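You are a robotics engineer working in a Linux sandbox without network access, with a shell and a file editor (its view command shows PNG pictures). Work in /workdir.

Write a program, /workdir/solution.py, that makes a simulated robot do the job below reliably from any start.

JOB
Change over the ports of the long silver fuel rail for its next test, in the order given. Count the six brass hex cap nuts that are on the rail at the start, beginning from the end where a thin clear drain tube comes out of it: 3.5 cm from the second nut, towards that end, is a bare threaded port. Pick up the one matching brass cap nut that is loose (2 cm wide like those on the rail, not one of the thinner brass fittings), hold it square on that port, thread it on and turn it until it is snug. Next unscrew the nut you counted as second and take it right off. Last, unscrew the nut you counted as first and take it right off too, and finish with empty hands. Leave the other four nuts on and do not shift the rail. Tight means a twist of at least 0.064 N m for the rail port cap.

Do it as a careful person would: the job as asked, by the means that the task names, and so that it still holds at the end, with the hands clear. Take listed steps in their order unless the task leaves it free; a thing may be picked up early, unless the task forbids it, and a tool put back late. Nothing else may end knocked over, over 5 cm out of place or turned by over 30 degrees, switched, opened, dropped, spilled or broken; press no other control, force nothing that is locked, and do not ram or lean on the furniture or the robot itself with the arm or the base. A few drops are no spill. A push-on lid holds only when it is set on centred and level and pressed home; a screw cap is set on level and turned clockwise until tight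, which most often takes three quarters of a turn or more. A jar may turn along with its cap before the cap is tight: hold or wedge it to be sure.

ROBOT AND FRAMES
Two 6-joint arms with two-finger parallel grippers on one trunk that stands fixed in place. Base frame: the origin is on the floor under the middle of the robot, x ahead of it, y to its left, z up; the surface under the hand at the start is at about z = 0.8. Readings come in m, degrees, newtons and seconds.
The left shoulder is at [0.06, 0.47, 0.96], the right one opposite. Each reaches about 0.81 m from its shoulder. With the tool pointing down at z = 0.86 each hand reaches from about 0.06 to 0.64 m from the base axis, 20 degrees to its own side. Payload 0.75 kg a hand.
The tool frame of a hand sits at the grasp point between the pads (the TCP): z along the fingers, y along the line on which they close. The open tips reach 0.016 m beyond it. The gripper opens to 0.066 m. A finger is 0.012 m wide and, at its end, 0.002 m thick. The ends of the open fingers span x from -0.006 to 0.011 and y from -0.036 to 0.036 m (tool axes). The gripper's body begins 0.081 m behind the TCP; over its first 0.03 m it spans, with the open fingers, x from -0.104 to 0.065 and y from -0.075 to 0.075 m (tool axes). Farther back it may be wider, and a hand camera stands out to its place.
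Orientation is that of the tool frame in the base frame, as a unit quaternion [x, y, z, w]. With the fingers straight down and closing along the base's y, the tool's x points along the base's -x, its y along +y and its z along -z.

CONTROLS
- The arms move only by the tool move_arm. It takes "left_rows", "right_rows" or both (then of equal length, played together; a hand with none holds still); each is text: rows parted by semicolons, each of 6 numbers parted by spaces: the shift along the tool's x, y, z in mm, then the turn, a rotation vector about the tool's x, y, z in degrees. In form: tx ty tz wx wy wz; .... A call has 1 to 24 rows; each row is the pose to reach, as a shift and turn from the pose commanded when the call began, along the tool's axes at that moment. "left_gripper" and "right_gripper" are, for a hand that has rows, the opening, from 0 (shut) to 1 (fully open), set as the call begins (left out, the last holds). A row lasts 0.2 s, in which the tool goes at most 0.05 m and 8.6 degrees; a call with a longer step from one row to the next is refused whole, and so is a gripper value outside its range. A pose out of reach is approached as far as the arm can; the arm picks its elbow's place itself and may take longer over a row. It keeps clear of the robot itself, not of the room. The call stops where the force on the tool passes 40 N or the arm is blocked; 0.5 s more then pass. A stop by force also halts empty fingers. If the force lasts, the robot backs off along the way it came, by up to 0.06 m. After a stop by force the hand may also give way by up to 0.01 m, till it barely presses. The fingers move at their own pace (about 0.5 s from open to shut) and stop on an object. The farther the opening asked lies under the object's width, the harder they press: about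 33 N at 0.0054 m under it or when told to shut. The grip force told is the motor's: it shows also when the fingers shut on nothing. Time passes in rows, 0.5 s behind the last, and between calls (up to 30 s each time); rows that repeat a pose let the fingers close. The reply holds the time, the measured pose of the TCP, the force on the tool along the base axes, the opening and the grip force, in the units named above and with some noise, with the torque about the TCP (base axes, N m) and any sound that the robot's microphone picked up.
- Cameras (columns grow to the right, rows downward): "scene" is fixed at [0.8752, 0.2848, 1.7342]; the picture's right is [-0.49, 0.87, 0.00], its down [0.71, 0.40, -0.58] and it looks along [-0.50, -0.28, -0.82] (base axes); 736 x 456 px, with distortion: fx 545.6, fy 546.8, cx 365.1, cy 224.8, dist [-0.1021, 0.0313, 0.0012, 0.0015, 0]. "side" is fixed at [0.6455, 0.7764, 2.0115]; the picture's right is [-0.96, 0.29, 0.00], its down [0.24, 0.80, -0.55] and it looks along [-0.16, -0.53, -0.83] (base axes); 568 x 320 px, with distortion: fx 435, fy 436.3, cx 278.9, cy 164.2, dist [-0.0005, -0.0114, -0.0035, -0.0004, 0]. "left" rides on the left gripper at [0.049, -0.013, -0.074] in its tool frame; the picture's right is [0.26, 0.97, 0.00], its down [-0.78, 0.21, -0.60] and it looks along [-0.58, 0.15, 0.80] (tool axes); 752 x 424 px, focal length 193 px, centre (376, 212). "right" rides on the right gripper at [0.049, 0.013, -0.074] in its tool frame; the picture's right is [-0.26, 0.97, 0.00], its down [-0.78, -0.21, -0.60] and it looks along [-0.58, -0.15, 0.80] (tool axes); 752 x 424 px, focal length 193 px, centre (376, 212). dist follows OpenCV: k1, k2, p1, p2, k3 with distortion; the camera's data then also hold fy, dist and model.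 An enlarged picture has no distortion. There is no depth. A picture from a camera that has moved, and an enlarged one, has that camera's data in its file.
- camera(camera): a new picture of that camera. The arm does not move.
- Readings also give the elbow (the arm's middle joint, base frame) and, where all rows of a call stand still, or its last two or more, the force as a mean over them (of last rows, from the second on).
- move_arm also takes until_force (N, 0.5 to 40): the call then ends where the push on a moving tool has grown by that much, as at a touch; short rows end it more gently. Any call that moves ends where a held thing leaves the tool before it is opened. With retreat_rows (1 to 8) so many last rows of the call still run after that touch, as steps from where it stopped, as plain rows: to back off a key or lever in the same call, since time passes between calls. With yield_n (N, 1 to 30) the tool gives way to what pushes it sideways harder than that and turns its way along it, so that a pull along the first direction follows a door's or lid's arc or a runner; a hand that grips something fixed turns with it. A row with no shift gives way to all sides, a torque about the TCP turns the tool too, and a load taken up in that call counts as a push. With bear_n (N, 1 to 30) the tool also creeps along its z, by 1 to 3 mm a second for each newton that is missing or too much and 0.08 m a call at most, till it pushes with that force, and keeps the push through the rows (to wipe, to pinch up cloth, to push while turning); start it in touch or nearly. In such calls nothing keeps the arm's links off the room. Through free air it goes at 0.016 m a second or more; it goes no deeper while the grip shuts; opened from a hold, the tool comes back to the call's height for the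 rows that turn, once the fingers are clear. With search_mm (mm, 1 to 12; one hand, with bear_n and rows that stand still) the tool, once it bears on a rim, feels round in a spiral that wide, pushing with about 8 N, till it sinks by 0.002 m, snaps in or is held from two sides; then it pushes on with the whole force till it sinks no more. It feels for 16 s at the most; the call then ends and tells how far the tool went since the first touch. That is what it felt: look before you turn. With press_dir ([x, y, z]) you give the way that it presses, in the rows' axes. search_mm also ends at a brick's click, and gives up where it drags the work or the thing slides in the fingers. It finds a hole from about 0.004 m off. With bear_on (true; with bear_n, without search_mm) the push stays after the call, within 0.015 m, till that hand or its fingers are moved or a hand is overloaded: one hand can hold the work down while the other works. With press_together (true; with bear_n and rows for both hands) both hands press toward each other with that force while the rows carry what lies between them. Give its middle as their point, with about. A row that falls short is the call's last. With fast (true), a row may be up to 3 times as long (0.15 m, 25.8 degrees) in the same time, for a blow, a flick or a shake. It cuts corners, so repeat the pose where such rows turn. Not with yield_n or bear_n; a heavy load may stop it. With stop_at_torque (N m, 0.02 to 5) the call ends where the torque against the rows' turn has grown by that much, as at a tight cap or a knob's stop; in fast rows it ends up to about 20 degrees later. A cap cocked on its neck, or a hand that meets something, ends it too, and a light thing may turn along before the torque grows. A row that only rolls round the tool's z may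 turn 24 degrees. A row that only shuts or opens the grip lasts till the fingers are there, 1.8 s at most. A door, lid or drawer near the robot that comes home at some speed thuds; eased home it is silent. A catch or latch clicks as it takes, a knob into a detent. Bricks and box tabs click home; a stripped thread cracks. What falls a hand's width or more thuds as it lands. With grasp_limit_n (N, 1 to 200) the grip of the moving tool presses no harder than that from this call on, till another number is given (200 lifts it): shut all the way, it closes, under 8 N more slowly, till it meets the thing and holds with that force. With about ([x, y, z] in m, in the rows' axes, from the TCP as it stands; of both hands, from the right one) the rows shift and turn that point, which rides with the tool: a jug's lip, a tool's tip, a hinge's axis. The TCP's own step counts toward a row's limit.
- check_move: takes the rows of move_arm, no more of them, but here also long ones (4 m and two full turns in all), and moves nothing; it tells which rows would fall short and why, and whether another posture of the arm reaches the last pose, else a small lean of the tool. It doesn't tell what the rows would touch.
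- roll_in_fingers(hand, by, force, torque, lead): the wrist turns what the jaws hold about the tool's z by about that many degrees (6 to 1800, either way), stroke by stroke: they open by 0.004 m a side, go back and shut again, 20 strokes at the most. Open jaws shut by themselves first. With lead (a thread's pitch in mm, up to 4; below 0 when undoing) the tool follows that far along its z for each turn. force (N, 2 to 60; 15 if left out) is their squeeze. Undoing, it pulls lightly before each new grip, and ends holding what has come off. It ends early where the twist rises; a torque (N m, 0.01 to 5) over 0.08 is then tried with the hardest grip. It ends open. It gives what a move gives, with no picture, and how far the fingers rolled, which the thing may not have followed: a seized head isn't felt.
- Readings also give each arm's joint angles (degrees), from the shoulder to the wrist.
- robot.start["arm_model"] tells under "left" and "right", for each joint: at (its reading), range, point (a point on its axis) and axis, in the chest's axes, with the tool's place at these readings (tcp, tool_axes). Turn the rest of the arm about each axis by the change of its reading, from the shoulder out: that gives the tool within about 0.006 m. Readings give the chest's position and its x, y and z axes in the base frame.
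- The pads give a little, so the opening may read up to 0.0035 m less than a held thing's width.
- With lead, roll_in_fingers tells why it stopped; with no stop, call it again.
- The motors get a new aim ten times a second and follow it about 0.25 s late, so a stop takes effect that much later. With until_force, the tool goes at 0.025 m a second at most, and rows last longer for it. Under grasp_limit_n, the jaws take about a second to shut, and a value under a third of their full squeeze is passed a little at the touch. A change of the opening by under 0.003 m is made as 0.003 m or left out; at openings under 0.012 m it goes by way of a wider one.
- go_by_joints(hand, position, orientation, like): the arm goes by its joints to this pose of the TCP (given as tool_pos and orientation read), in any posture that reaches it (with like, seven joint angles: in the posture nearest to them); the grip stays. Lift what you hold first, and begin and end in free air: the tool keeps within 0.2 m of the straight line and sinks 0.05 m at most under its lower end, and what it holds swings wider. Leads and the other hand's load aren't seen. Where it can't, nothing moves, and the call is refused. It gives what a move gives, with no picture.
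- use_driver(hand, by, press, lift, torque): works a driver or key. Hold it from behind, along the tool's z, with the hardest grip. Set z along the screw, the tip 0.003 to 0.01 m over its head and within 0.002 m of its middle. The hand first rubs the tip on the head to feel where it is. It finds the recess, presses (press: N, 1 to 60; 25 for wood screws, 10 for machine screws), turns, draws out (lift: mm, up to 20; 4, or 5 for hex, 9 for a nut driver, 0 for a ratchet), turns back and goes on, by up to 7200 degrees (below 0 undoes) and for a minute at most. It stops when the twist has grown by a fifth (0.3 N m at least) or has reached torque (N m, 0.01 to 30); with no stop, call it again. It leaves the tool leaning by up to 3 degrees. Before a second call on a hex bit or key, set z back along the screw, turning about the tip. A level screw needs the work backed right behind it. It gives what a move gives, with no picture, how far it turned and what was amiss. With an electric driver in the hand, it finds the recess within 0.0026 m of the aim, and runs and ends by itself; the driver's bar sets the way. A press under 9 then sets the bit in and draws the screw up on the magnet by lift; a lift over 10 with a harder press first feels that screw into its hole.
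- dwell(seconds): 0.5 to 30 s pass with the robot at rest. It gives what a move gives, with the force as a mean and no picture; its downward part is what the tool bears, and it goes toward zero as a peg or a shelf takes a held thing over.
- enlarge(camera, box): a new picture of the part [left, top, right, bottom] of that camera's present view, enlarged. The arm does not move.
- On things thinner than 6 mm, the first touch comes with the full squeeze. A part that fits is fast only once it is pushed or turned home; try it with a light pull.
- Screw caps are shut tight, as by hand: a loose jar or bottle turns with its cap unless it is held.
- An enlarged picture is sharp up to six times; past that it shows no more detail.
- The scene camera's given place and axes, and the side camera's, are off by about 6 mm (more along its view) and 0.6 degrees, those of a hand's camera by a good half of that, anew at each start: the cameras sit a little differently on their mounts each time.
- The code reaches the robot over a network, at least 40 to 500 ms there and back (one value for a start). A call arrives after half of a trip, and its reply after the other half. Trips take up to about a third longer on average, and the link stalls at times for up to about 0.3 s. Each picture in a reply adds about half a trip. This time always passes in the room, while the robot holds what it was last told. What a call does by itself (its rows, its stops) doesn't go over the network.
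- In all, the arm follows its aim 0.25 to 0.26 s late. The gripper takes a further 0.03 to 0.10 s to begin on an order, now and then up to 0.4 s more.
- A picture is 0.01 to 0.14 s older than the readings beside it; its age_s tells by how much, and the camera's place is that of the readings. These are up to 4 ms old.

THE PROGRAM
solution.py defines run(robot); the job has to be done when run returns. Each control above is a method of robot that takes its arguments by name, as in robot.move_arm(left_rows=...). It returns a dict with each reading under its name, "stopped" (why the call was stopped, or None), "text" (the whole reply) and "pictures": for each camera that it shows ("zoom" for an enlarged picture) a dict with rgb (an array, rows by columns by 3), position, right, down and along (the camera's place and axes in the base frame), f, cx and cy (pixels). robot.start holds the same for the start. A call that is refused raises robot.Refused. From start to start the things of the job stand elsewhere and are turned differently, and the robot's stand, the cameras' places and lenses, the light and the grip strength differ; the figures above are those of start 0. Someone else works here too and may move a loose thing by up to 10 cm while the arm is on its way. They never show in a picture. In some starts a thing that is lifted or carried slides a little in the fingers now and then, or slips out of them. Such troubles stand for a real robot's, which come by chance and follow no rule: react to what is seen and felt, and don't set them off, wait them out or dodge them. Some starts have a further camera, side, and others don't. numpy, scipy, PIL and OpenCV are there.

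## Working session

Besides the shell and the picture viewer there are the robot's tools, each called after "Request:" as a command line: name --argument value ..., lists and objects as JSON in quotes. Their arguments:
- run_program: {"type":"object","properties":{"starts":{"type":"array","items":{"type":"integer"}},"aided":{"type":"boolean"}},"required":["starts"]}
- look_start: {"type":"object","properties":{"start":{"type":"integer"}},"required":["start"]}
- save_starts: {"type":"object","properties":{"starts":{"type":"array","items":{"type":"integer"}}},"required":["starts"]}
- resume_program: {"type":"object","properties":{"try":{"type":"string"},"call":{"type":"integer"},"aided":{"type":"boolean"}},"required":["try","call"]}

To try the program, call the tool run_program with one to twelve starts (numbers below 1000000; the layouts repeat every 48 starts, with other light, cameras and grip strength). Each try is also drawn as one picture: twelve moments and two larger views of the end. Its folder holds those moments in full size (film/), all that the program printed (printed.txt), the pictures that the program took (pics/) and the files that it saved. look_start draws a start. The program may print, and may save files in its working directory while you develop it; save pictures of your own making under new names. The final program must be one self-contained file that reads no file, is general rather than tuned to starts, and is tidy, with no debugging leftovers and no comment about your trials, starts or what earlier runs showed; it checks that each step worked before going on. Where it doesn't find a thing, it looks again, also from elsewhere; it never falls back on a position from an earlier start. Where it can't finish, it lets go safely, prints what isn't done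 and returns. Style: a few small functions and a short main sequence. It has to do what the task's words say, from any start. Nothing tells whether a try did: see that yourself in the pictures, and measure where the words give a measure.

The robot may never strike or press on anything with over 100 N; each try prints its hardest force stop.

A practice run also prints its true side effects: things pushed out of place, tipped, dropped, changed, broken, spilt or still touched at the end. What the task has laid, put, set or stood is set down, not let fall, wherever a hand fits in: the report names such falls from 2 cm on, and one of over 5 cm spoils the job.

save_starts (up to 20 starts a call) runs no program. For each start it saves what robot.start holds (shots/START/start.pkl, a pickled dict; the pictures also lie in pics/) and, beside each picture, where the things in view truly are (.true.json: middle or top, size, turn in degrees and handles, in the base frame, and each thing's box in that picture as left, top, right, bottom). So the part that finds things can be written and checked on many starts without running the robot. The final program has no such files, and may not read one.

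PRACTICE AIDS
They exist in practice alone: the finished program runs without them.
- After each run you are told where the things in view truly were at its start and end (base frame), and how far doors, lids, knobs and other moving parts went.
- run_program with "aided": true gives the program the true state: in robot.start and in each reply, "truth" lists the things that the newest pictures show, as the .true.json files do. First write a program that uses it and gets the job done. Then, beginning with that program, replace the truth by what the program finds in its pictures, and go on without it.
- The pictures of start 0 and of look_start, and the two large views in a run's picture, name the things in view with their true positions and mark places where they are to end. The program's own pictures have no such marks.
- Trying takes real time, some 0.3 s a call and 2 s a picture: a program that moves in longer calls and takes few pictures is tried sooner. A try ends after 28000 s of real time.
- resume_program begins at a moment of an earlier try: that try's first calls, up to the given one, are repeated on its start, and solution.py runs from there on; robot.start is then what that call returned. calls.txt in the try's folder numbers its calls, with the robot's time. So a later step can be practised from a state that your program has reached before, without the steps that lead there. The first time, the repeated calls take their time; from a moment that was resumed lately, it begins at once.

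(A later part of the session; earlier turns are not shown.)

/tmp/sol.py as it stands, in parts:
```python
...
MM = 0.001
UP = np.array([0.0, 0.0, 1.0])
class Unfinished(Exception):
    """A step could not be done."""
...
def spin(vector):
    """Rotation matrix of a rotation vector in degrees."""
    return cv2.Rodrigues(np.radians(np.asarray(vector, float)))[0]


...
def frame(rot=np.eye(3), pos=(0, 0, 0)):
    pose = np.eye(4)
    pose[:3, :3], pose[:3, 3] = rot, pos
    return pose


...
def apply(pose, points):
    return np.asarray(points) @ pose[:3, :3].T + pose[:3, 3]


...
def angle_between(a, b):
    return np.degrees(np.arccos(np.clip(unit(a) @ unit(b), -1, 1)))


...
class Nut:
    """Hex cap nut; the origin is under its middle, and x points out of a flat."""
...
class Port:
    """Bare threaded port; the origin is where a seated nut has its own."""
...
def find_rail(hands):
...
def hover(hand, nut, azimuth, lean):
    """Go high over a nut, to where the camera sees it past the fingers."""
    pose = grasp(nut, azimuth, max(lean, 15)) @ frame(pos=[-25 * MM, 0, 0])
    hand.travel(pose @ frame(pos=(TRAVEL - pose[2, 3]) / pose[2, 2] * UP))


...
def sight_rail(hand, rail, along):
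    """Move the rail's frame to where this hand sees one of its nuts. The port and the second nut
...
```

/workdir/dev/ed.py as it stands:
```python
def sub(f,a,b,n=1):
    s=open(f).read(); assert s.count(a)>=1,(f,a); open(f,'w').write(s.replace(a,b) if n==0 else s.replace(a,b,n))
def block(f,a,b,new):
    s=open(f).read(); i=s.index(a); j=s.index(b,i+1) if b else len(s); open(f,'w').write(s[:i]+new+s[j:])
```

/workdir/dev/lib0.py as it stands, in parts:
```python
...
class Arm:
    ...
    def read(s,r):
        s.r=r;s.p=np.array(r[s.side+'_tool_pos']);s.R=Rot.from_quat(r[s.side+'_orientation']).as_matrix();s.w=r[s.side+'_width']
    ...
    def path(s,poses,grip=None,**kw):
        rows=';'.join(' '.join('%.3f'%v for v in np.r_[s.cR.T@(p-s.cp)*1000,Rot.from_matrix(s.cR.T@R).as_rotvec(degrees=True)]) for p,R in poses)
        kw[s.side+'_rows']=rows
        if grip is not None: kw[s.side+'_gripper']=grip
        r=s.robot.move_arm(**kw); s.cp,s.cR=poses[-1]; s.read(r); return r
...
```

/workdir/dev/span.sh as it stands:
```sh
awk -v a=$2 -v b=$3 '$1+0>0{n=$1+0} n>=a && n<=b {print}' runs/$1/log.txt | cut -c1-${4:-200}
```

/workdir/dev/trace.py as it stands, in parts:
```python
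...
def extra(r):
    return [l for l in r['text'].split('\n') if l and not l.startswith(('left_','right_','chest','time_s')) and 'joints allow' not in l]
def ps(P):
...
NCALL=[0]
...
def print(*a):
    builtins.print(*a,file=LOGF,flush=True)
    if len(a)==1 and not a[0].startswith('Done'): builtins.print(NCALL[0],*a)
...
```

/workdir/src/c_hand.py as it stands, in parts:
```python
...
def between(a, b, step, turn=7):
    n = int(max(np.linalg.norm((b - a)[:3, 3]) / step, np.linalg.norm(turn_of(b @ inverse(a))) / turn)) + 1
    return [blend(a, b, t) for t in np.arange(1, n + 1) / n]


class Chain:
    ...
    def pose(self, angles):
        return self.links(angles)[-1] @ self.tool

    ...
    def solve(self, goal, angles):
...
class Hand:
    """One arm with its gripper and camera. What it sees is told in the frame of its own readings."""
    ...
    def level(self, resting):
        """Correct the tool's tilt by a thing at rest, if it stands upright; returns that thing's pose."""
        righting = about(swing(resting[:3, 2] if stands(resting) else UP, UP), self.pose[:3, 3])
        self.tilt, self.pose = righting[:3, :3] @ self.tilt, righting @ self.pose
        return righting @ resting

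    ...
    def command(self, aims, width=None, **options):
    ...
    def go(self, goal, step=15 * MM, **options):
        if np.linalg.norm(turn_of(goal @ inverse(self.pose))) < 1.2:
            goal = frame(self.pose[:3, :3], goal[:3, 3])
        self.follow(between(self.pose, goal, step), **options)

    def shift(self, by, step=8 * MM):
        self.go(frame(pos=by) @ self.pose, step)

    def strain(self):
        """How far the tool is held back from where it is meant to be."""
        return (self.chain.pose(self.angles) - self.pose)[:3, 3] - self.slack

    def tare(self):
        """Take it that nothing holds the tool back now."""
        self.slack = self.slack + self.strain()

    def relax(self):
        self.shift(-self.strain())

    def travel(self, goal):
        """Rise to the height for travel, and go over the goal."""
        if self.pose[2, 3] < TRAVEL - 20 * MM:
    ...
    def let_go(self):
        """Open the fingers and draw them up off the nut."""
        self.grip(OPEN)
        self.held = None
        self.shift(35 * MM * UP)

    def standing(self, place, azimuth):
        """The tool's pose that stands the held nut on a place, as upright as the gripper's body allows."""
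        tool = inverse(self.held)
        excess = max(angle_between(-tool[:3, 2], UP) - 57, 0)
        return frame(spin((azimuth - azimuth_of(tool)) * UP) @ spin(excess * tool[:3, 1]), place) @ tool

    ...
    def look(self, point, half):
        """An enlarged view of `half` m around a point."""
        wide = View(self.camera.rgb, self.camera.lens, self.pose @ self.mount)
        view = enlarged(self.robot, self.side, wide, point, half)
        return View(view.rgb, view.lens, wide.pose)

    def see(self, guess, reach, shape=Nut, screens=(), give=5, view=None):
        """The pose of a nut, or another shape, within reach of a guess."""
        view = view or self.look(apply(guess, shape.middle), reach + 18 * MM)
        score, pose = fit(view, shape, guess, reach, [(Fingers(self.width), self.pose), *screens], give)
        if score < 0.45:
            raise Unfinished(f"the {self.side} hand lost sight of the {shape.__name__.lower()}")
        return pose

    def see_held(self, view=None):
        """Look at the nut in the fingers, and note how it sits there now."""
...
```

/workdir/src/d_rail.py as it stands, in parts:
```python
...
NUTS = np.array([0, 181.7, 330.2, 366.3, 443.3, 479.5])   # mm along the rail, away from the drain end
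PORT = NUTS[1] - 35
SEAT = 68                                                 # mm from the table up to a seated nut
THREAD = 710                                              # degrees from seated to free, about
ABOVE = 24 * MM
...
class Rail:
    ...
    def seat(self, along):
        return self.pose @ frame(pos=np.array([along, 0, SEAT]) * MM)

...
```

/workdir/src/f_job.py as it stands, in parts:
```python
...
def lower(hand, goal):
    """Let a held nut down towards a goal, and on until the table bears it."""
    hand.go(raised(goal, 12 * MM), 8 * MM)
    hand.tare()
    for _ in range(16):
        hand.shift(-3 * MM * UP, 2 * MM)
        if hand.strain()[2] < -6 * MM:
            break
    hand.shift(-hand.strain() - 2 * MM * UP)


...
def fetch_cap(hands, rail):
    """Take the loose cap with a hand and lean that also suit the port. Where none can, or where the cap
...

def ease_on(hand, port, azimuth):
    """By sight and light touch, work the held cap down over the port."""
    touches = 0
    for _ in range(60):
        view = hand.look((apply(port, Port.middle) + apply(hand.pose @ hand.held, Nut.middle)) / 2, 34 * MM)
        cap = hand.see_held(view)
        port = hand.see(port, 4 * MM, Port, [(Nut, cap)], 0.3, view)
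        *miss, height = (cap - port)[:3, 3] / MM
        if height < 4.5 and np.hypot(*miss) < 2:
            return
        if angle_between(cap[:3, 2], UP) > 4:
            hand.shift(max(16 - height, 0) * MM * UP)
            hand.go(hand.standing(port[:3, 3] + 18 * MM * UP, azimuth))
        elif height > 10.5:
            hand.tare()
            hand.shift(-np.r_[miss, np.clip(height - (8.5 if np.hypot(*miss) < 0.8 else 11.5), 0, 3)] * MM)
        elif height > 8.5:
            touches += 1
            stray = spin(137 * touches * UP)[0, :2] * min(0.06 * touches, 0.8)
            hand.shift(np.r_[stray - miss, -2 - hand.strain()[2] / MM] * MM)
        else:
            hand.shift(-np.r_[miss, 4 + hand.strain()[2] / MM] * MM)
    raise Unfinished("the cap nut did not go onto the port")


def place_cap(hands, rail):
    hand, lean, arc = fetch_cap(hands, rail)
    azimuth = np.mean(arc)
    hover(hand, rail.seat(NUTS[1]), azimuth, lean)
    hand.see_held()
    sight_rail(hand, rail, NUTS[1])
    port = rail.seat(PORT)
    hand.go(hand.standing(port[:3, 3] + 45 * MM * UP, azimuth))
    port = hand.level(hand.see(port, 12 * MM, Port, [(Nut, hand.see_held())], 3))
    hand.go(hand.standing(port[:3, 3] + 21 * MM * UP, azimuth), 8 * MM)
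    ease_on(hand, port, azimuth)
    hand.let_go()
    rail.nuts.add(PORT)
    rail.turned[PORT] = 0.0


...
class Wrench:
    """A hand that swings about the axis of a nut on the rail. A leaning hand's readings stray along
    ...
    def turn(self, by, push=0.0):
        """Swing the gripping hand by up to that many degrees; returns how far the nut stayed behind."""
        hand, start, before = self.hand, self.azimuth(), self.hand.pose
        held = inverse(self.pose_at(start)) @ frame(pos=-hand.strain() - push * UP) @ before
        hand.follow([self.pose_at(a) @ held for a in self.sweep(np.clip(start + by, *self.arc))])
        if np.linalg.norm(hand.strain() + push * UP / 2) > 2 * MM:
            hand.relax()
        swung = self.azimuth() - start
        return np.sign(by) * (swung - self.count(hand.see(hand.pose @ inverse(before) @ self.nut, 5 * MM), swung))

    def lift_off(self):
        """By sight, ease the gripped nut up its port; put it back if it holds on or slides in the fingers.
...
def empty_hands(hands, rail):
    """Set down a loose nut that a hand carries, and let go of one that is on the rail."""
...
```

```bash
cd /workdir; sh dev/span.sh 024_start76 36 154 | grep -v "fit Port" | cut -c1-150
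```

```text
  36   fit Nut 0.84 [575.  -39.4 871.3] tilt [-1.3 -1.1] yaw -3.8 d [-5.7  5.2  3.3] tool [ 23.9  -5.9 146.3] ax [-43.9  -1.4]
  37   fit Nut 0.23 [571.8  -5.7 862.2] tilt [-2.9 -1.7] yaw -27.3 d [ 0.   1.1 -8.9] tool [ 47.3  20.8 135.3] ax [-42.6  -4.7]
  39 l t35 [565.6  -2.3 938.5] az -42 strain [ 0.9  0.1 -0.1] F [-21.5, 19.0, -1.1] Tz -0.03 w 16.3 22.0  
  40   fit Nut 0.67 [569.9  -6.6 916.3] tilt [1.4 0.1] yaw -12.0 d [-0.9  0.3  0.1] tool [11.3 -0.1 20.1] ax [-45.8   0.3]
  42 l t37 [566.4  -4.9 916.2] az -42 strain [ 0.6  0.5 -2.2] F [4.3, -2.6, 6.9] Tz 0.03 w 16.3 21.9  
>> ease_on [-42.138]
  43   fit Nut 0.63 [571.7  -9.5 893.9] tilt [ 0.  -0.5] yaw -10.6 d [ 0.8 -0.2 -0.1] tool [10.9  0.4 20.7] ax [-45.6  -0.7]
  44 l t39 [566.   -4.6 912.9] az -42 strain [-0.   0.   0.3] F [5.3, -4.6, 6.5] Tz 0.02 w 16.3 22.1  
  45   fit Nut 0.63 [571.2  -9.1 890.6] tilt [ 0.1 -0.4] yaw -10.9 d [-0.1 -0.   0. ] tool [10.9  0.3 20.6] ax [-45.5  -0.5]
  46 l t40 [566.7  -4.6 908.3] az -42 strain [-0.5  0.1  1.6] F [0.7, -2.1, 5.0] Tz 0.05 w 16.3 22.1  
  47   fit Nut 0.63 [571.7  -9.2 886. ] tilt [0.8 0. ] yaw -11.4 d [-0.2 -0.1  0. ] tool [11.   0.1 20.5] ax [-45.6   0.1]
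  48 l t42 [566.1  -5.3 906.3] az -42 strain [-0.1  0.8 -1. ] F [3.7, -4.2, 5.5] Tz 0.04 w 16.3 21.8  
  49   fit Nut 0.66 [571.   -9.8 884.1] tilt [0.4 0.2] yaw -11.6 d [-0.2  0.1  0.1] tool [11.1 -0.  20.4] ax [-45.5   0.2]
  50 l t43 [566.8  -3.1 903.1] az -42 strain [-0.3 -1.2  1.5] F [5.0, -6.2, 5.5] Tz 0.03 w 16.3 22.0  
  51   fit Nut 0.65 [571.7  -7.8 880.9] tilt [0.5 0.3] yaw -12.3 d [ 0.  -0.1 -0. ] tool [11.  -0.  20.4] ax [-45.5   0.3]
  52 l t45 [567.3  -5.1 902.9] az -42 strain [-1.1 -0.6 -1.8] F [-4.2, 6.2, 4.4] Tz 0.06 w 16.3 21.8  
  53   fit Nut 0.64 [572.5  -9.8 880.7] tilt [-0.1  0.4] yaw -11.9 d [ 0.2 -0.  -0. ] tool [11.   0.  20.5] ax [-45.4   0.1]
  54 l t46 [566.6  -5.7 903.1] az -42 strain [-1.4  0.6 -2.2] F [21.0, -21.1, -2.6] Tz 0.04 w 16.3 22.0  
  55   fit Nut 0.64 [571.7 -10.4 880.9] tilt [0.1 0.4] yaw -11.8 d [-0.1  0.1  0. ] tool [11.   0.  20.5] ax [-45.5   0. ]
  56 l t48 [566.1  -5.4 903.1] az -42 strain [-1.3  0.8 -2. ] F [21.9, -22.6, -2.9] Tz 0.06 w 16.3 22.2  
  57   fit Nut 0.66 [571.1 -10.1 880.9] tilt [0.3 0.4] yaw -12.0 d [-0.1  0.   0. ] tool [11.1  0.  20.4] ax [-45.6   0.2]
  58 l t49 [565.8  -4.9 902.9] az -42 strain [-1.   0.6 -1.8] F [20.6, -20.9, -1.6] Tz 0.03 w 16.3 22.1  
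  59   fit Nut 0.66 [570.8  -9.6 880.7] tilt [0.2 0.5] yaw -12.1 d [-0.  0.  0.] tool [11.1  0.  20.4] ax [-45.6   0.2]
  60 l t51 [566.   -4.1 902.6] az -42 strain [-0.3 -0.2 -1.7] F [-19.9, 17.9, 1.0] Tz -0.02 w 16.3 22.2  
  61   fit Nut 0.67 [571.   -8.8 880.4] tilt [0.3 0.4] yaw -11.9 d [ 0. -0. -0.] tool [11.1 -0.  20.4] ax [-45.6   0.1]
  62 l t52 [566.3  -4.5 902.6] az -42 strain [-0.5 -1.2 -2. ] F [-18.4, 19.7, 1.7] Tz 0.0 w 16.3 21.8  
  63   fit Nut 0.65 [571.3  -9.3 880.4] tilt [0.2 0.6] yaw -11.9 d [ 0.1 -0.  -0. ] tool [11.   0.  20.5] ax [-45.5   0.1]
  64 l t54 [566.6  -4.5 902.6] az -42 strain [-1.2 -1.5 -2. ] F [5.8, -4.1, 6.2] Tz 0.05 w 16.3 22.2  
  65   fit Nut 0.64 [571.6  -9.2 880.4] tilt [0.2 0.5] yaw -11.9 d [-0.1  0.1  0. ] tool [11.1  0.  20.4] ax [-45.5   0.2]
  66 l t55 [566.6  -4.8 902.7] az -42 strain [-1.  -1.9 -2.1] F [-17.5, 19.4, 2.1] Tz -0.04 w 16.3 22.0  
  67   fit Nut 0.65 [571.7  -9.6 880.5] tilt [0.1 0.5] yaw -11.6 d [ 0. -0. -0.] tool [11.1  0.  20.4] ax [-45.6   0.1]
  68 l t57 [566.2  -5.1 903.1] az -42 strain [-1.7 -2.  -2.4] F [23.0, -20.3, -1.7] Tz 0.0 w 16.3 21.8  
  69   fit Nut 0.65 [571.1  -9.7 880.9] tilt [0.2 0.3] yaw -11.5 d [-0.1  0.1  0. ] tool [11.1 -0.  20.3] ax [-45.6   0.2]
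  70 l t59 [565.1  -4.4 902.8] az -42 strain [-0.3 -2.4 -1.7] F [1.3, -1.7, -6.3] Tz 0.04 w 16.3 21.7  
  71   fit Nut 0.66 [569.9  -9.  880.6] tilt [0.7 0.4] yaw -11.6 d [ 0. -0.  0.] tool [11.1 -0.  20.3] ax [-45.6   0.3]
  72 l t61 [567.2  -5.6 902.7] az -42 strain [-0.9 -2.4 -1.9] F [-15.9, 14.3, 2.1] Tz -0.04 w 16.3 22.3  
  73   fit Nut 0.64 [572.2 -10.2 880.5] tilt [0.3 0.3] yaw -11.9 d [ 0.  0. -0.] tool [11.1  0.  20.4] ax [-45.7   0.1]
  74 l t62 [566.5  -5.5 903. ] az -42 strain [-1.7 -1.6 -2.3] F [23.1, -20.8, -1.2] Tz 0.03 w 16.3 21.3  
  75   fit Nut 0.65 [571.4 -10.1 880.8] tilt [0.4 0.3] yaw -11.9 d [-0.1  0.   0. ] tool [11.2 -0.  20.3] ax [-45.7   0.1]
  76 l t64 [566.1  -5.5 903. ] az -42 strain [-0.7 -1.3 -2. ] F [3.6, -5.7, -3.1] Tz 0.03 w 16.3 21.5  
  77   fit Nut 0.65 [571.1 -10.2 880.8] tilt [0.3 0.3] yaw -11.7 d [ 0.1 -0.1 -0. ] tool [11.1  0.  20.4] ax [-45.6   0.1]
  78 l t65 [565.2  -6.3 903.6] az -42 strain [-0.1 -0.9 -2.6] F [1.5, -0.7, -4.2] Tz 0.02 w 16.3 22.0  
  79   fit Nut 0.65 [570.2 -10.9 881.4] tilt [-0.   0.2] yaw -11.8 d [-0.  0.  0.] tool [11.1  0.  20.4] ax [-45.5  -0. ]
  80 l t67 [566.1  -4.8 903.1] az -42 strain [-0.1 -0.4  0.5] F [19.6, -21.8, -1.7] Tz 0.04 w 16.3 22.3  
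  81   fit Nut 0.65 [571.   -9.3 880.9] tilt [0.4 0. ] yaw -11.7 d [-0.1  0.  -0. ] tool [11.1 -0.  20.3] ax [-45.8   0.1]
  82 l t68 [566.5  -4.3 902.9] az -42 strain [-0.4 -0.4 -1.8] F [-3.9, 2.1, 5.2] Tz 0.02 w 16.3 22.0  
  83   fit Nut 0.66 [571.4  -9.  880.7] tilt [0.4 0.3] yaw -11.8 d [ 0. -0.  0.] tool [11.1 -0.  20.3] ax [-45.7   0.1]
  84 l t70 [566.8  -4.7 902.8] az -42 strain [-0.3 -1.  -1.9] F [-17.9, 19.8, 3.0] Tz 0.0 w 16.3 21.6  
  85   fit Nut 0.64 [571.8  -9.4 880.6] tilt [0.3 0.5] yaw -11.6 d [ 0.1 -0.1 -0. ] tool [11.1  0.  20.4] ax [-45.6   0.1]
  86 l t71 [566.6  -5.6 903. ] az -42 strain [-1.5 -0.5 -2.2] F [20.3, -18.1, -0.2] Tz 0.0 w 16.3 21.8  
  87   fit Nut 0.65 [571.8 -10.3 880.8] tilt [-0.1  0.2] yaw -11.7 d [ 0.1  0.  -0. ] tool [11.   0.1 20.5] ax [-45.6   0. ]
  88 l t73 [566.3  -5.6 903. ] az -42 strain [-1.3  0.3 -2. ] F [-0.2, -0.3, -5.2] Tz -0.07 w 16.3 21.8  
  89   fit Nut 0.65 [571.4 -10.4 880.9] tilt [0.1 0.7] yaw -12.1 d [-0. -0. -0.] tool [11.1  0.  20.4] ax [-45.7   0.1]
  90 l t74 [566.1  -5.4 903.1] az -42 strain [-1.3 -0.  -2.1] F [13.6, -13.0, -2.8] Tz 0.01 w 16.3 22.0  
  91   fit Nut 0.65 [571.1 -10.1 880.9] tilt [0.2 0.5] yaw -11.7 d [-0.1  0.   0. ] tool [11.1  0.  20.4] ax [-45.7   0. ]
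  92 l t76 [565.8  -5.3 903.1] az -42 strain [-1.2  0.6 -2. ] F [18.5, -20.0, -2.2] Tz 0.02 w 16.3 22.1  
  93   fit Nut 0.65 [570.9 -10.1 880.9] tilt [0.1 0.5] yaw -12.1 d [ 0.1 -0.1 -0. ] tool [11.   0.  20.4] ax [-45.6   0.1]
  94 l t77 [566.   -4.6 902.9] az -42 strain [-0.1  0.2 -1.8] F [-16.1, 15.8, 2.4] Tz -0.04 w 16.3 22.0  
  95   fit Nut 0.65 [571.   -9.3 880.7] tilt [0.2 0.4] yaw -11.9 d [-0.  0. -0.] tool [11.1  0.  20.4] ax [-45.7   0.1]
  96 l t79 [566.2  -4.7 902.9] az -42 strain [-0.6 -0.6 -2. ] F [-15.6, 17.6, 2.8] Tz -0.03 w 16.3 22.1  
  97   fit Nut 0.65 [571.2  -9.4 880.7] tilt [0.3 0.3] yaw -11.5 d [ 0. -0. -0.] tool [11.   0.  20.5] ax [-45.7   0. ]
  98 l t80 [566.3  -5.  903.1] az -42 strain [-0.6  0.2 -2.2] F [6.8, -6.8, 3.2] Tz 0.07 w 16.3 22.4  
  99   fit Nut 0.66 [571.3  -9.6 880.9] tilt [0.  0.2] yaw -11.5 d [-0.1  0.1  0. ] tool [11.1  0.  20.3] ax [-45.6  -0. ]
 100 l t82 [566.4  -5.1 902.9] az -42 strain [-0.2 -0.4 -1.8] F [-5.1, 6.5, 5.1] Tz 0.05 w 16.3 22.4  
 101   fit Nut 0.65 [571.5  -9.8 880.7] tilt [0.2 0.3] yaw -11.5 d [ 0.1 -0.1 -0. ] tool [11.1  0.  20.4] ax [-45.7   0. ]
 102 l t84 [565.9  -5.9 903.3] az -42 strain [-0.7  0.5 -2.4] F [11.8, -10.7, -4.1] Tz -0.03 w 16.3 22.7  
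 103   fit Nut 0.66 [571.  -10.5 881.2] tilt [-0.   0.2] yaw -11.5 d [-0.1  0.1  0. ] tool [11.2  0.  20.3] ax [-45.7   0.1]
 104 l t85 [565.   -6.4 903. ] az -42 strain [ 0.9  1.9 -1.7] F [10.4, -10.4, -5.0] Tz -0.06 w 16.3 21.9  
 105   fit Nut 0.66 [570.  -10.9 880.9] tilt [0.1 0.1] yaw -11.7 d [-0.  0.  0.] tool [11.2  0.  20.3] ax [-45.8   0.1]
 106 l t87 [567.   -4.5 903. ] az -42 strain [-0.   0.1 -2. ] F [-3.6, 2.2, 4.9] Tz 0.03 w 16.3 21.8  
 107   fit Nut 0.65 [571.9  -9.2 880.9] tilt [0.2 0.4] yaw -12.1 d [ 0.  -0.1  0. ] tool [11.1 -0.  20.3] ax [-45.6   0.1]
 108 l t88 [566.8  -4.9 903.2] az -42 strain [-0.8  0.6 -2.2] F [18.4, -16.4, -3.6] Tz -0.02 w 16.3 22.6  
 109   fit Nut 0.65 [571.8  -9.5 881.1] tilt [-0.   0.3] yaw -11.5 d [0. 0. 0.] tool [11.1  0.  20.3] ax [-45.6   0. ]
 110 l t90 [566.3  -4.9 903.1] az -42 strain [-0.1 -0.  -1.9] F [-14.9, 16.6, -1.8] Tz -0.09 w 16.3 21.7  
 111   fit Nut 0.64 [571.4  -9.5 880.9] tilt [0.2 0.1] yaw -11.6 d [ 0.1 -0.1 -0. ] tool [11.1  0.  20.4] ax [-45.7   0. ]
 112 l t91 [565.3  -6.1 903. ] az -42 strain [ 0.1  0.2 -1.9] F [-6.7, 6.8, 4.1] Tz 0.05 w 16.3 22.4  
 113   fit Nut 0.67 [570.3 -10.7 880.9] tilt [0.1 0.3] yaw -11.5 d [-0.1  0.1  0. ] tool [11.1  0.  20.3] ax [-45.6  -0. ]
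 114 l t92 [565.5  -6.  902.9] az -42 strain [ 1.2  1.7 -1.9] F [9.0, -11.3, 5.5] Tz 0.07 w 16.3 21.8  
 115   fit Nut 0.66 [570.4 -10.6 880.8] tilt [0.2 0.3] yaw -11.8 d [-0.   0.1 -0. ] tool [11.2  0.  20.3] ax [-45.7   0. ]
 116 l t94 [565.7  -5.8 902.9] az -42 strain [ 2.5  1.5 -2. ] F [-14.3, 10.9, 4.7] Tz 0.04 w 16.3 21.7  
 117   fit Nut 0.67 [570.7 -10.5 880.7] tilt [0.2 0.4] yaw -11.9 d [ 0.1 -0.1 -0. ] tool [11.1  0.  20.4] ax [-45.7   0.1]
 118 l t96 [568.4  -2.9 903. ] az -42 strain [-0.2 -0.2 -2.1] F [7.6, -8.1, -4.6] Tz -0.05 w 16.3 22.0  
 119   fit Nut 0.64 [573.4  -7.5 880.8] tilt [0.2 0. ] yaw -11.9 d [-0.1  0.1  0. ] tool [11.1  0.  20.3] ax [-45.8  -0.1]
 120 l t97 [566.9  -4.  903. ] az -42 strain [-0.2 -1.  -2. ] F [-1.5, 1.8, -1.4] Tz 0.06 w 16.3 21.6  
 121   fit Nut 0.63 [572.   -8.7 880.9] tilt [-0.   0.3] yaw -11.8 d [ 0.1 -0.1 -0. ] tool [11.1  0.1 20.4] ax [-45.7  -0. ]
 122 l t98 [565.5  -5.2 903.1] az -42 strain [-0.1 -1.5 -2.1] F [-16.0, 16.6, 1.0] Tz 0.05 w 16.3 22.3  
 123   fit Nut 0.66 [570.6  -9.8 881. ] tilt [0.1 0.4] yaw -11.7 d [-0. -0.  0.] tool [11.1  0.  20.4] ax [-45.6   0. ]
 124 l t100 [565.7  -5.5 903.1] az -42 strain [ 0.4 -0.  -2. ] F [16.6, -18.0, 0.9] Tz 0.01 w 16.3 21.5  
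 125   fit Nut 0.66 [570.8 -10.1 881. ] tilt [-0.1  0.3] yaw -11.6 d [-0.  0. -0.] tool [11.1  0.  20.4] ax [-45.7   0. ]
 126 l t102 [566.5  -5.3 902.8] az -42 strain [ 0.7 -0.3 -1.7] F [-21.2, 17.8, 2.2] Tz -0.08 w 16.3 22.4  
 127   fit Nut 0.67 [571.5 -10.  880.6] tilt [0.3 0.2] yaw -11.7 d [ 0. -0. -0.] tool [11.1  0.  20.4] ax [-45.8  -0. ]
 128 l t103 [566.7  -5.6 903. ] az -42 strain [-0.4  0.2 -2.2] F [16.5, -15.1, -1.7] Tz 0.02 w 16.3 21.6  
 129   fit Nut 0.65 [571.9 -10.3 880.8] tilt [0.  0.2] yaw -12.1 d [ 0.1 -0.1 -0. ] tool [11.   0.1 20.5] ax [-45.6  -0. ]
 130 l t105 [565.7  -5.  903.1] az -42 strain [ 0.6  0.8 -2.1] F [21.2, -22.6, -2.1] Tz 0.04 w 16.3 21.5  
 131   fit Nut 0.66 [570.8  -9.7 881. ] tilt [-0.1  0.4] yaw -12.2 d [-0.1  0.1  0. ] tool [11.1  0.1 20.3] ax [-45.7  -0.1]
 132 l t106 [566.8  -4.7 902.7] az -42 strain [-0.1 -0.5 -1.6] F [-20.1, 20.0, 2.9] Tz -0.04 w 16.3 22.4  
 133   fit Nut 0.65 [571.8  -9.4 880.5] tilt [0.2 0.3] yaw -11.9 d [-0. -0. -0.] tool [11.1  0.  20.3] ax [-45.7   0. ]
 134 l t108 [566.7  -5.3 903.1] az -42 strain [-0.9  0.1 -2.4] F [17.6, -15.3, 0.5] Tz 0.07 w 16.3 22.2  
 135   fit Nut 0.65 [571.7  -9.8 881. ] tilt [-0.   0.2] yaw -11.5 d [-0.1  0.1  0. ] tool [11.2  0.  20.3] ax [-45.7  -0.1]
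 136 l t109 [566.2  -5.2 903.1] az -42 strain [-0.2 -0.2 -2. ] F [-10.8, 10.5, -3.4] Tz -0.09 w 16.3 22.1  
 137   fit Nut 0.66 [571.2  -9.8 880.9] tilt [0.1 0.1] yaw -11.5 d [ 0.1 -0.1 -0. ] tool [11.1  0.  20.4] ax [-45.7   0. ]
 138 l t111 [565.8  -6.5 904.6] az -42 strain [-0.2  0.3 -3.5] F [-19.0, 20.3, -0.5] Tz -0.07 w 16.3 21.8  
 139   fit Nut 0.64 [570.8 -11.1 882.4] tilt [0.3 0.1] yaw -12.0 d [-0.  0. -0.] tool [11.1  0.  20.3] ax [-45.9  -0.1]
 140 l t112 [566.6  -5.2 902.9] az -42 strain [-0.4  0.3  1.6] F [18.7, -18.6, 0.0] Tz 0.03 w 16.3 22.7  
 141   fit Nut 0.64 [571.7  -9.9 880.7] tilt [0.2 0.4] yaw -11.8 d [ 0.1 -0.1 -0. ] tool [11.   0.1 20.4] ax [-45.6  -0. ]
 142 l t114 [567.1  -5.3 902.8] az -42 strain [-1.4  1.5 -1.9] F [17.5, -18.2, 2.6] Tz 0.08 w 16.3 22.3  
 143   fit Nut 0.64 [572.3 -10.1 880.7] tilt [-0.2  0.4] yaw -11.9 d [-0.   0.1 -0. ] tool [11.1  0.1 20.4] ax [-45.7  -0.1]
 144 l t115 [567.   -5.4 902.9] az -42 strain [-1.7  1.3 -2.1] F [21.4, -20.6, -0.4] Tz 0.02 w 16.3 22.2  
 145   fit Nut 0.64 [572.3 -10.1 880.8] tilt [-0.3  0.4] yaw -11.7 d [ 0. -0.  0.] tool [11.1  0.1 20.4] ax [-45.7  -0.1]
 146 l t117 [565.6  -4.8 902.8] az -42 strain [-2.3  1.  -1.9] F [22.4, -19.2, -0.8] Tz 0.09 w 16.3 21.7  
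 147   fit Nut 0.66 [570.9  -9.5 880.7] tilt [-0.3  0.4] yaw -11.4 d [-0. -0.  0.] tool [11.1  0.1 20.4] ax [-45.7  -0.1]
 148 l t118 [565.1  -4.3 901.2] az -42 strain [-1.1  0.3 -0.4] F [-12.6, 11.5, 1.3] Tz 0.03 w 16.3 22.1  
 149   fit Nut 0.65 [570.3  -9.  879.1] tilt [-0.1  0.4] yaw -11.7 d [-0. -0. -0.] tool [11.1  0.  20.4] ax [-45.7   0. ]
 150 l t120 [565.3  -4.5 896.1] az -42 strain [-0.3 -0.4  1.1] F [-25.3, 23.8, 4.3] Tz -0.07 w 16.3 22.3  
 151   fit Nut 0.67 [570.6  -9.2 873.8] tilt [-0.2 -0.1] yaw -11.3 d [ 0.4 -0.1 -0.1] tool [10.9  0.2 20.7] ax [-45.4  -0.6]
 152 l t122 [566.4  -5.6 894. ] az -42 strain [-1.4  0.7  3.2] F [-8.9, 6.4, 2.3] Tz -0.05 w 25.3 0.0  
 153 l t124 [564.3  -3.7 921.2] az -42 strain [ 0.7 -1.2 11. ] F [-1.5, 0.3, -10.3] Tz -0.04 w 25.3 0.0  
>> tighten []
>> stances [146.7]
<< STANCE [('left', 50, array([-73., -13.])), ('left', 45, array([-64., -22.]))]
 154 l t124 [564.1  -3.5 922.1] az -42 strain [ 0.9 -1.4 10.1] F [-1.9, 1.1, -9.1] Tz -0.04 w 25.3 0.1  
```

```bash
cd /workdir; sed -i "s/and 'joints allow' not in l\]/and 'joints allow' not in l and 'stops so far' not in l]/" dev/trace.py; sh dev/span.sh 024_start76 41 152 | grep "fit Port" | awk '{print $1,$4,$5,$6,$7,$8}' | tr '\n' ';' | cut -c1-2600; echo; sh dev/span.sh 024_start76 226 237 170; python3 - <<'E'
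import cv2,numpy as np
ims=[cv2.imread('runs/024_start76/ov%04d.jpg'%n) for n in (43,53,149,151)]
m=np.vstack([np.hstack(ims[:2]),np.hstack(ims[2:])]);print(m.shape);cv2.imwrite('dev/m.png',m)
E
```

```text
41 0.89 [570.6 -8.5 870.9] tilt;43 0.72 [571.3 -9.1 870.7] tilt;45 0.72 [571.5 -9.1 870.9] tilt;47 0.73 [571. -9.1 870.9] tilt;49 0.58 [571.4 -8.8 870.9] tilt;51 0.74 [571.5 -9.2 870.8] tilt;53 0.73 [571.5 -9.3 870.6] tilt;55 0.72 [571.2 -9.8 870.9] tilt;57 0.73 [571.3 -9.8 870.8] tilt;59 0.73 [571.5 -9.8 870.6] tilt;61 0.75 [571.1 -9.8 870.4] tilt;63 0.74 [571.1 -10. 870.4] tilt;65 0.75 [571.4 -9.8 870.4] tilt;67 0.73 [571. -9.6 870.5] tilt;69 0.75 [571.3 -9.9 870.8] tilt;71 0.75 [571.1 -9.6 870.7] tilt;73 0.72 [571.3 -9.6 870.5] tilt;75 0.73 [571.3 -10. 870.7] tilt;77 0.73 [571.2 -9.9 870.6] tilt;79 0.75 [571. -9.8 870.9] tilt;81 0.72 [571.4 -9.7 870.8] tilt;83 0.73 [571.1 -9.5 870.7] tilt;85 0.74 [571.2 -9.7 870.5] tilt;87 0.77 [571.2 -10.1 870.7] tilt;89 0.75 [571.2 -9.8 870.8] tilt;91 0.75 [571.5 -9.9 870.7] tilt;93 0.76 [571.4 -9.8 870.8] tilt;95 0.74 [571.2 -9.7 870.7] tilt;97 0.76 [571.4 -9.7 870.7] tilt;99 0.75 [571.3 -9.8 870.8] tilt;101 0.74 [571.3 -9.8 870.6] tilt;103 0.74 [571. -10.1 871.1] tilt;105 0.72 [571.2 -10. 870.6] tilt;107 0.73 [571.4 -9.7 870.7] tilt;109 0.75 [571.2 -10. 871. ];111 0.74 [571.3 -10.1 870.8] tilt;113 0.74 [571.3 -9.9 870.7] tilt;115 0.73 [571.6 -9.8 870.6] tilt;117 0.74 [571.4 -9.6 870.6] tilt;119 0.73 [571.2 -9.7 870.9] tilt;121 0.75 [571.1 -9.7 870.7] tilt;123 0.74 [571.5 -9.4 870.8] tilt;125 0.73 [571.3 -9.8 870.9] tilt;127 0.77 [571.4 -9.6 870.5] tilt;129 0.73 [571.3 -9.7 870.7] tilt;131 0.72 [571.1 -10. 870.8] tilt;133 0.74 [571.4 -9.8 870.4] tilt;135 0.75 [571.2 -10.1 870.8] tilt;137 0.73 [571.3 -10. 870.8] tilt;139 0.66 [571.1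 -9.5 870.8] tilt;141 0.73 [571.3 -9.7 870.6] tilt;143 0.73 [571.3 -9.8 870.6] tilt;145 0.75 [571.1 -9.9 870.7] tilt;147 0.76 [571. -10.3 870.6] tilt;149 0.81 [571.2 -10. 873.5] tilt;151 0.79 [571.3 -9.8 870.5] tilt;

 226   fit Nut 0.67 [568.1 -15.7 875.1] tilt [-0.4  1.1] yaw 13.8 d [-0.1  0.1 -0.2] tool [12.7  0.8 20.6] ax [-49.3  -0.5]
 227 l t204 [561.2 -14.  898.1] az -11 strain [-0.6 -0.4  0. ] F [-3.0, 3.2, 4.3] Tz 0.22 w 16.3 22.0  
 228 l t207 [571.1   3.2 886.5] az -73 strain [ 0.2  0.1 -3.3] F [-22.1, 12.1, 2.3] Tz 0.22 w 16.3 22.2  
 229   fit Nut 0.67 [572.8  -2.3 863. ] tilt [ 0.8 -1.9] yaw 19.0 d [-0.1  0.5 -0.3] tool [13.7  0.3 19.9] ax [-50.3  -0.5]
TURN -388 7.5 0.0
>> Wrench.take_hold [-1.0, 20.0]
 230 l t208 [572.6   4.5 886.1] az -74 strain [-1.3 -1.2 -2.9] F [-6.2, 2.5, 2.9] Tz -0.08 w 25.3 0.0  
 231 l t210 [559.  -14.2 896.3] az -13 strain [ 0.3 -0.5 -1.2] F [-14.5, 21.7, 2.1] Tz -0.22 w 25.3 0.0  
>> line_up [-13.291, 50.0]
 232   fit Nut 0.70 [567.8 -15.8 874.4] tilt [-0.7  1. ] yaw 13.1 d [-0.2 -0.1 -0.7] tool [10.9  1.  21. ] ax [-48.8  -0.5]
 233 l t212 [559.8 -13.6 896.3] az -13 strain [-0.8 -0.6  0. ] F [-12.9, 18.6, 2.7] Tz -0.27 w 16.3 22.0  
 234 l t214 [567.6   0.2 890.6] az -55 strain [ 3.1  4.  -9.1] F [12.4, -7.3, 5.0] Tz -0.22 w 16.3 22.1 stopped in row 8 (left hand): the force on the tool passed its lim
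 235   fit Nut 0.67 [571.8  -5.3 868.7] tilt [ 0.  -0.5] yaw -24.7 d [-0.5  0.5  0.3] tool [11.5 -0.  19.9] ax [-48.    0.5]
TURN -431 4.5 0.0
 236 l t216 [570.5   3.9 885.6] az -73 strain [ 1.1  1.6 -3.8] F [-21.2, 11.6, 1.3] Tz 0.33 w 16.3 22.2  ['stops so far: 1, the hardest at 40 N']
 237 l t217 [570.1   3.9 886.6] az -74 strain [ 0.4  0.  -1. ] F [-12.1, 5.8, -14.4] Tz 0.4 w 16.3 21.6  ['stops so far: 1, the hardest at 40 N']
(848, 1504, 3)
```

View /workdir/dev/m.png

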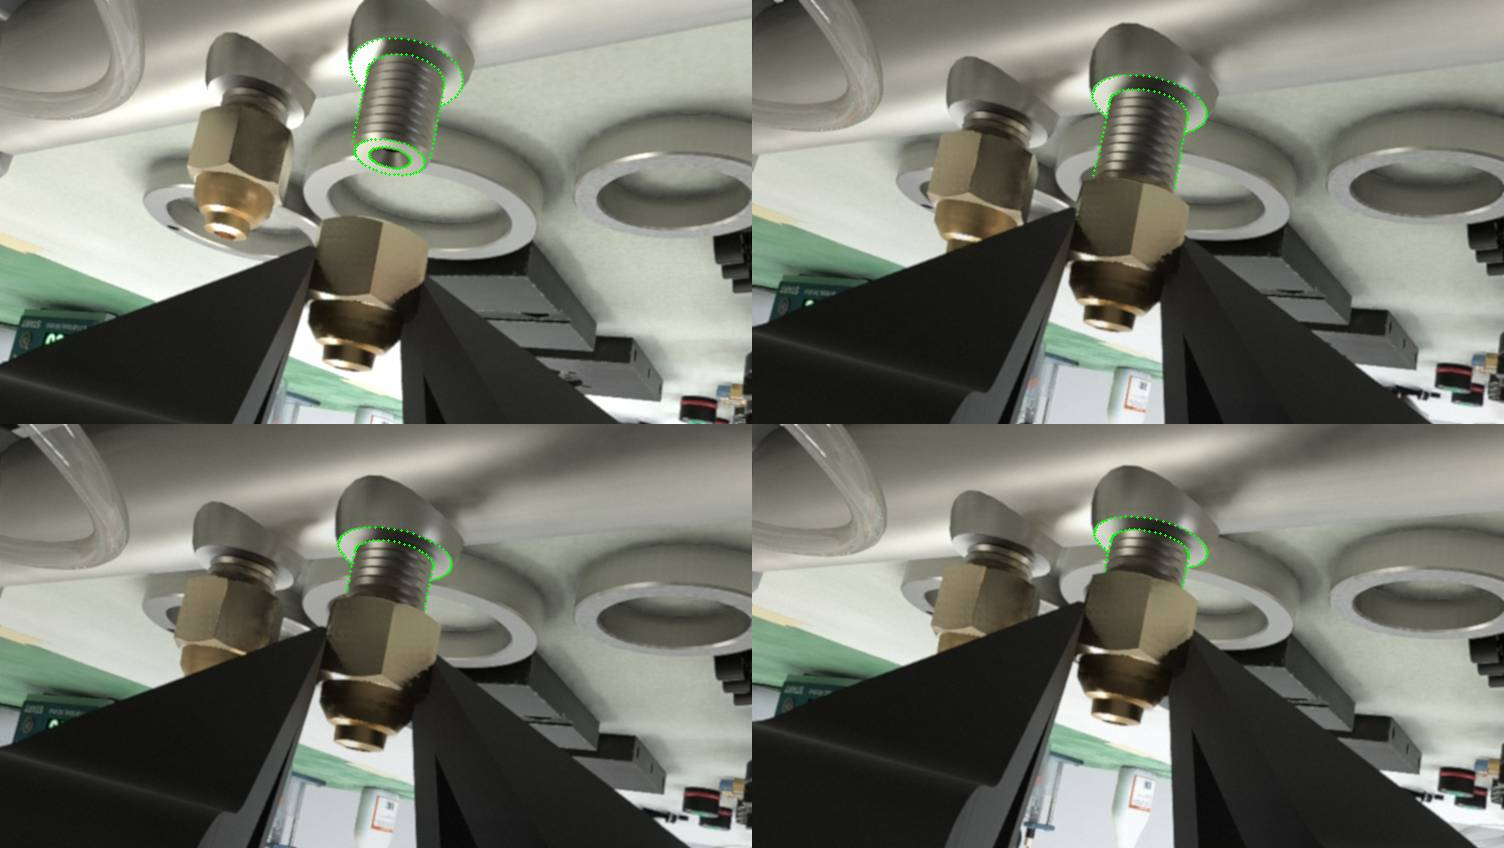

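```bash
cd /workdir; cat > dev/t8.py <<'E'
import re,glob,sys,numpy as np
np.set_printoptions(precision=2,suppress=True)
vec=lambda s:np.array([float(x) for x in s.split()])
rows=[]
for f in sorted(sum([glob.glob('runs/%s_*/log.txt'%r) for r in sys.argv[1:]],[])):
    L=open(f).read().split('\n')
    i=[k for k,l in enumerate(L) if l.startswith('>> ease_on')]
    if not i: continue
    i=i[0];az=float(re.search(r'\[(.*)\]',L[i])[1]);D=[]
    for l in L[i+1:]:
        if l.startswith('>>'): break
        if 'fit Nut' in l: cap=vec(re.search(r'\[(.*?)\]',l)[1]);lean=-vec(re.search(r'ax \[(.*?)\]',l)[1])[0]
        if 'fit Port' in l: D.append(cap-vec(re.search(r'\[(.*?)\]',l)[1]))
    c,s=np.cos(np.radians(az)),np.sin(np.radians(az));D=np.array(D)@np.array([[c,-s,0],[s,c,0],[0,0,1]])
    rim=D[(D[:,2]>9)&(D[:,2]<10.5)]
    side=[l for l in L[i:i+6] if ' t' in l[:9]][0].split()[1]
    rows.append((lean,f[5:-8],side,len(D),D[-1],round(np.median(rim[:,2]),2) if len(rim)>1 else None))
for r in sorted(rows,key=lambda r:r[0]): print(*r)
E
python3 dev/t8.py 018 019 024
```

```text
0.4 019_start59 l 8 [-0.14 -0.01  3.2 ] None
0.5 018_start55 l 8 [-0.2  -0.22  3.2 ] None
0.7 024_start79 l 8 [-0.14 -0.01  2.9 ] 9.6
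0.7 024_start81 l 11 [-0.42 -0.07  3.4 ] 9.45
1.9 024_start74 l 13 [-0.42 -0.15  3.5 ] 10.05
10.2 018_start57 l 8 [-0.21 -0.07  2.9 ] None
10.4 018_start51 r 18 [-0.14  0.02  2.8 ] 9.8
10.4 019_start68 l 19 [-0.17  0.27  4.2 ] 10.1
10.5 018_start49 l 13 [ 0.22 -0.05  2.3 ] 9.55
10.5 019_start72 r 14 [-0.34  0.1   3.2 ] 9.6
10.7 019_start70 l 7 [ 0.01 -0.14  2.6 ] None
10.8 018_start53 l 12 [0.  0.  2.6] 9.4
12.5 018_start50 l 8 [ 0.06 -0.08  2.6 ] None
14.9 024_start80 l 6 [0.15 0.14 3.8 ] None
20.6 024_start77 l 13 [0.  0.  2.7] 9.9
21.0 019_start60 r 25 [-0.26  0.17  4.3 ] 9.6
21.0 019_start73 l 14 [0.14 0.14 2.5 ] 9.7
21.1 018_start52 l 13 [-0.48 -0.25  4.3 ] 9.65
21.1 019_start61 l 8 [0.5  0.05 2.1 ] None
23.6 024_start82 l 9 [0.  0.  2.8] None
24.1 024_start83 l 13 [0.14 0.01 2.7 ] 9.5
26.2 019_start69 r 8 [-0.14  0.01  2.9 ] None
26.2 024_start94 l 7 [ 0.21 -0.07  2.5 ] None
29.6 024_start78 r 12 [-0.5  -0.06  4.2 ] 9.9
29.7 019_start66 r 16 [-0.14  0.15  3.  ] 9.7
30.9 019_start62 l 7 [-0.28  0.02  2.9 ] None
37.6 018_start56 l 36 [-0.36 -0.05  2.9 ] 9.8
42.7 024_start75 l 29 [-0.64 -0.06  3.2 ] 10.0
44.9 024_start58 l 11 [-0.57 -0.01  3.2 ] 10.1
45.1 019_start65 l 6 [-1.14  0.01  4.3 ] None
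45.4 024_start76 l 55 [-0.92 -0.02  3.3 ] 10.1
```

```bash
cd /workdir; cp -r src dev/src_024; python3 - <<'E'
import sys; sys.path.insert(0,'dev')
from ed import *
sub('src/c_hand.py',"""    def relax(self):
        self.shift(-self.strain())
""",'''    def relax(self):
        """Draw the aim back by the strain: the tool stays where it is and stops pressing."""
        self.angles = self.chain.solve(frame(pos=-self.strain()) @ self.chain.pose(self.angles), self.angles)
        self.command(between(self.aim, self.chain.pose(self.angles + self.lead), 20 * MM))
''')
sub('src/f_job.py',"    hand.shift(-hand.strain() - 2 * MM * UP)\n","    hand.relax()\n")
block('src/f_job.py',"def ease_on","def place_cap",'''def ease_on(hand, port, azimuth):
    """By sight and light touch, work the held cap down over the port. The camera is least sure of
    distance; how high the cap seems while it rests on the port's rim tells that error."""
    rests = [RIM]
    for _ in range(70):
        view = hand.look((apply(port, Port.middle) + apply(hand.pose @ hand.held, Nut.middle)) / 2, 34 * MM)
        cap = hand.see_held(view)
        port = hand.see(port, 4 * MM, Port, [(Nut, cap)], 0.3, view)
        seems, sight = (cap - port)[:3, 3] / MM, cap[:3, 3] - view.eye
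        *miss, height = seems - sight / sight[2] * (np.median(rests) - RIM)
        if height < 4.5 and np.hypot(*miss) < 2:
            return
        if angle_between(cap[:3, 2], UP) > 4:
            hand.shift(max(16 - height, 0) * MM * UP)
            hand.go(hand.standing(port[:3, 3] + 18 * MM * UP, azimuth))
        elif height > RIM + 1.1:
            hand.tare()
            hand.shift(-np.r_[miss, np.clip(height - RIM - (-1 if np.hypot(*miss) < 0.8 else 2), 0, 3)] * MM)
        elif height > RIM - 1.1:
            stray = spin(137 * len(rests) * UP)[0, :2] * min(0.04 * len(rests), 0.8)
            rests.append(seems[2])
            hand.shift(np.r_[stray - miss, -2 - hand.strain()[2] / MM] * MM)
        else:
            hand.shift(-np.r_[miss, 4 + hand.strain()[2] / MM] * MM)
    raise Unfinished("the cap nut did not go onto the port")


''')
sub('src/d_rail.py',"THREAD = 710 ","RIM = 9.6                                                 # mm from a seated nut up to its port's rim\nTHREAD = 710 ")
E
cat > dev/e23.py <<'E'

# ======== experiment: seat and unseat the cap several times, then set it down
def run(robot):
    hands = [Hand(robot, side) for side in ("left", "right")]
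    rail = find_rail(hands)
    hand, lean, arc = fetch_cap(hands, rail)
    azimuth = np.mean(arc)
    hover(hand, rail.seat(NUTS[1]), azimuth, lean)
    hand.see_held()
    sight_rail(hand, rail, NUTS[1])
    port = rail.seat(PORT);its=[]
    for k in range(4):
        hand.go(hand.standing(port[:3, 3] + 45 * MM * UP, azimuth))
        port = hand.level(hand.see(port, 12 * MM, Port, [(Nut, hand.see_held())], 3))
        hand.go(hand.standing(port[:3, 3] + 21 * MM * UP, azimuth), 8 * MM)
        n=NCALL[0]
        try: ease_on(hand, port, azimuth)
        except Unfinished as e: print('fail %s'%e)
        its.append((NCALL[0]-n+1)//2)
        w=Wrench.__new__(Wrench);w.hand=hand;w.nut=hand.see_held();hand.relax()
        if not w.lift_off(): print('no lift');hand.let_go();break
    print('lean %d its %s'%(lean,its))
    empty_hands(hands, rail)
E
sh dev/build.sh dev/e23.py
```

```text
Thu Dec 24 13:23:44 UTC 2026
```

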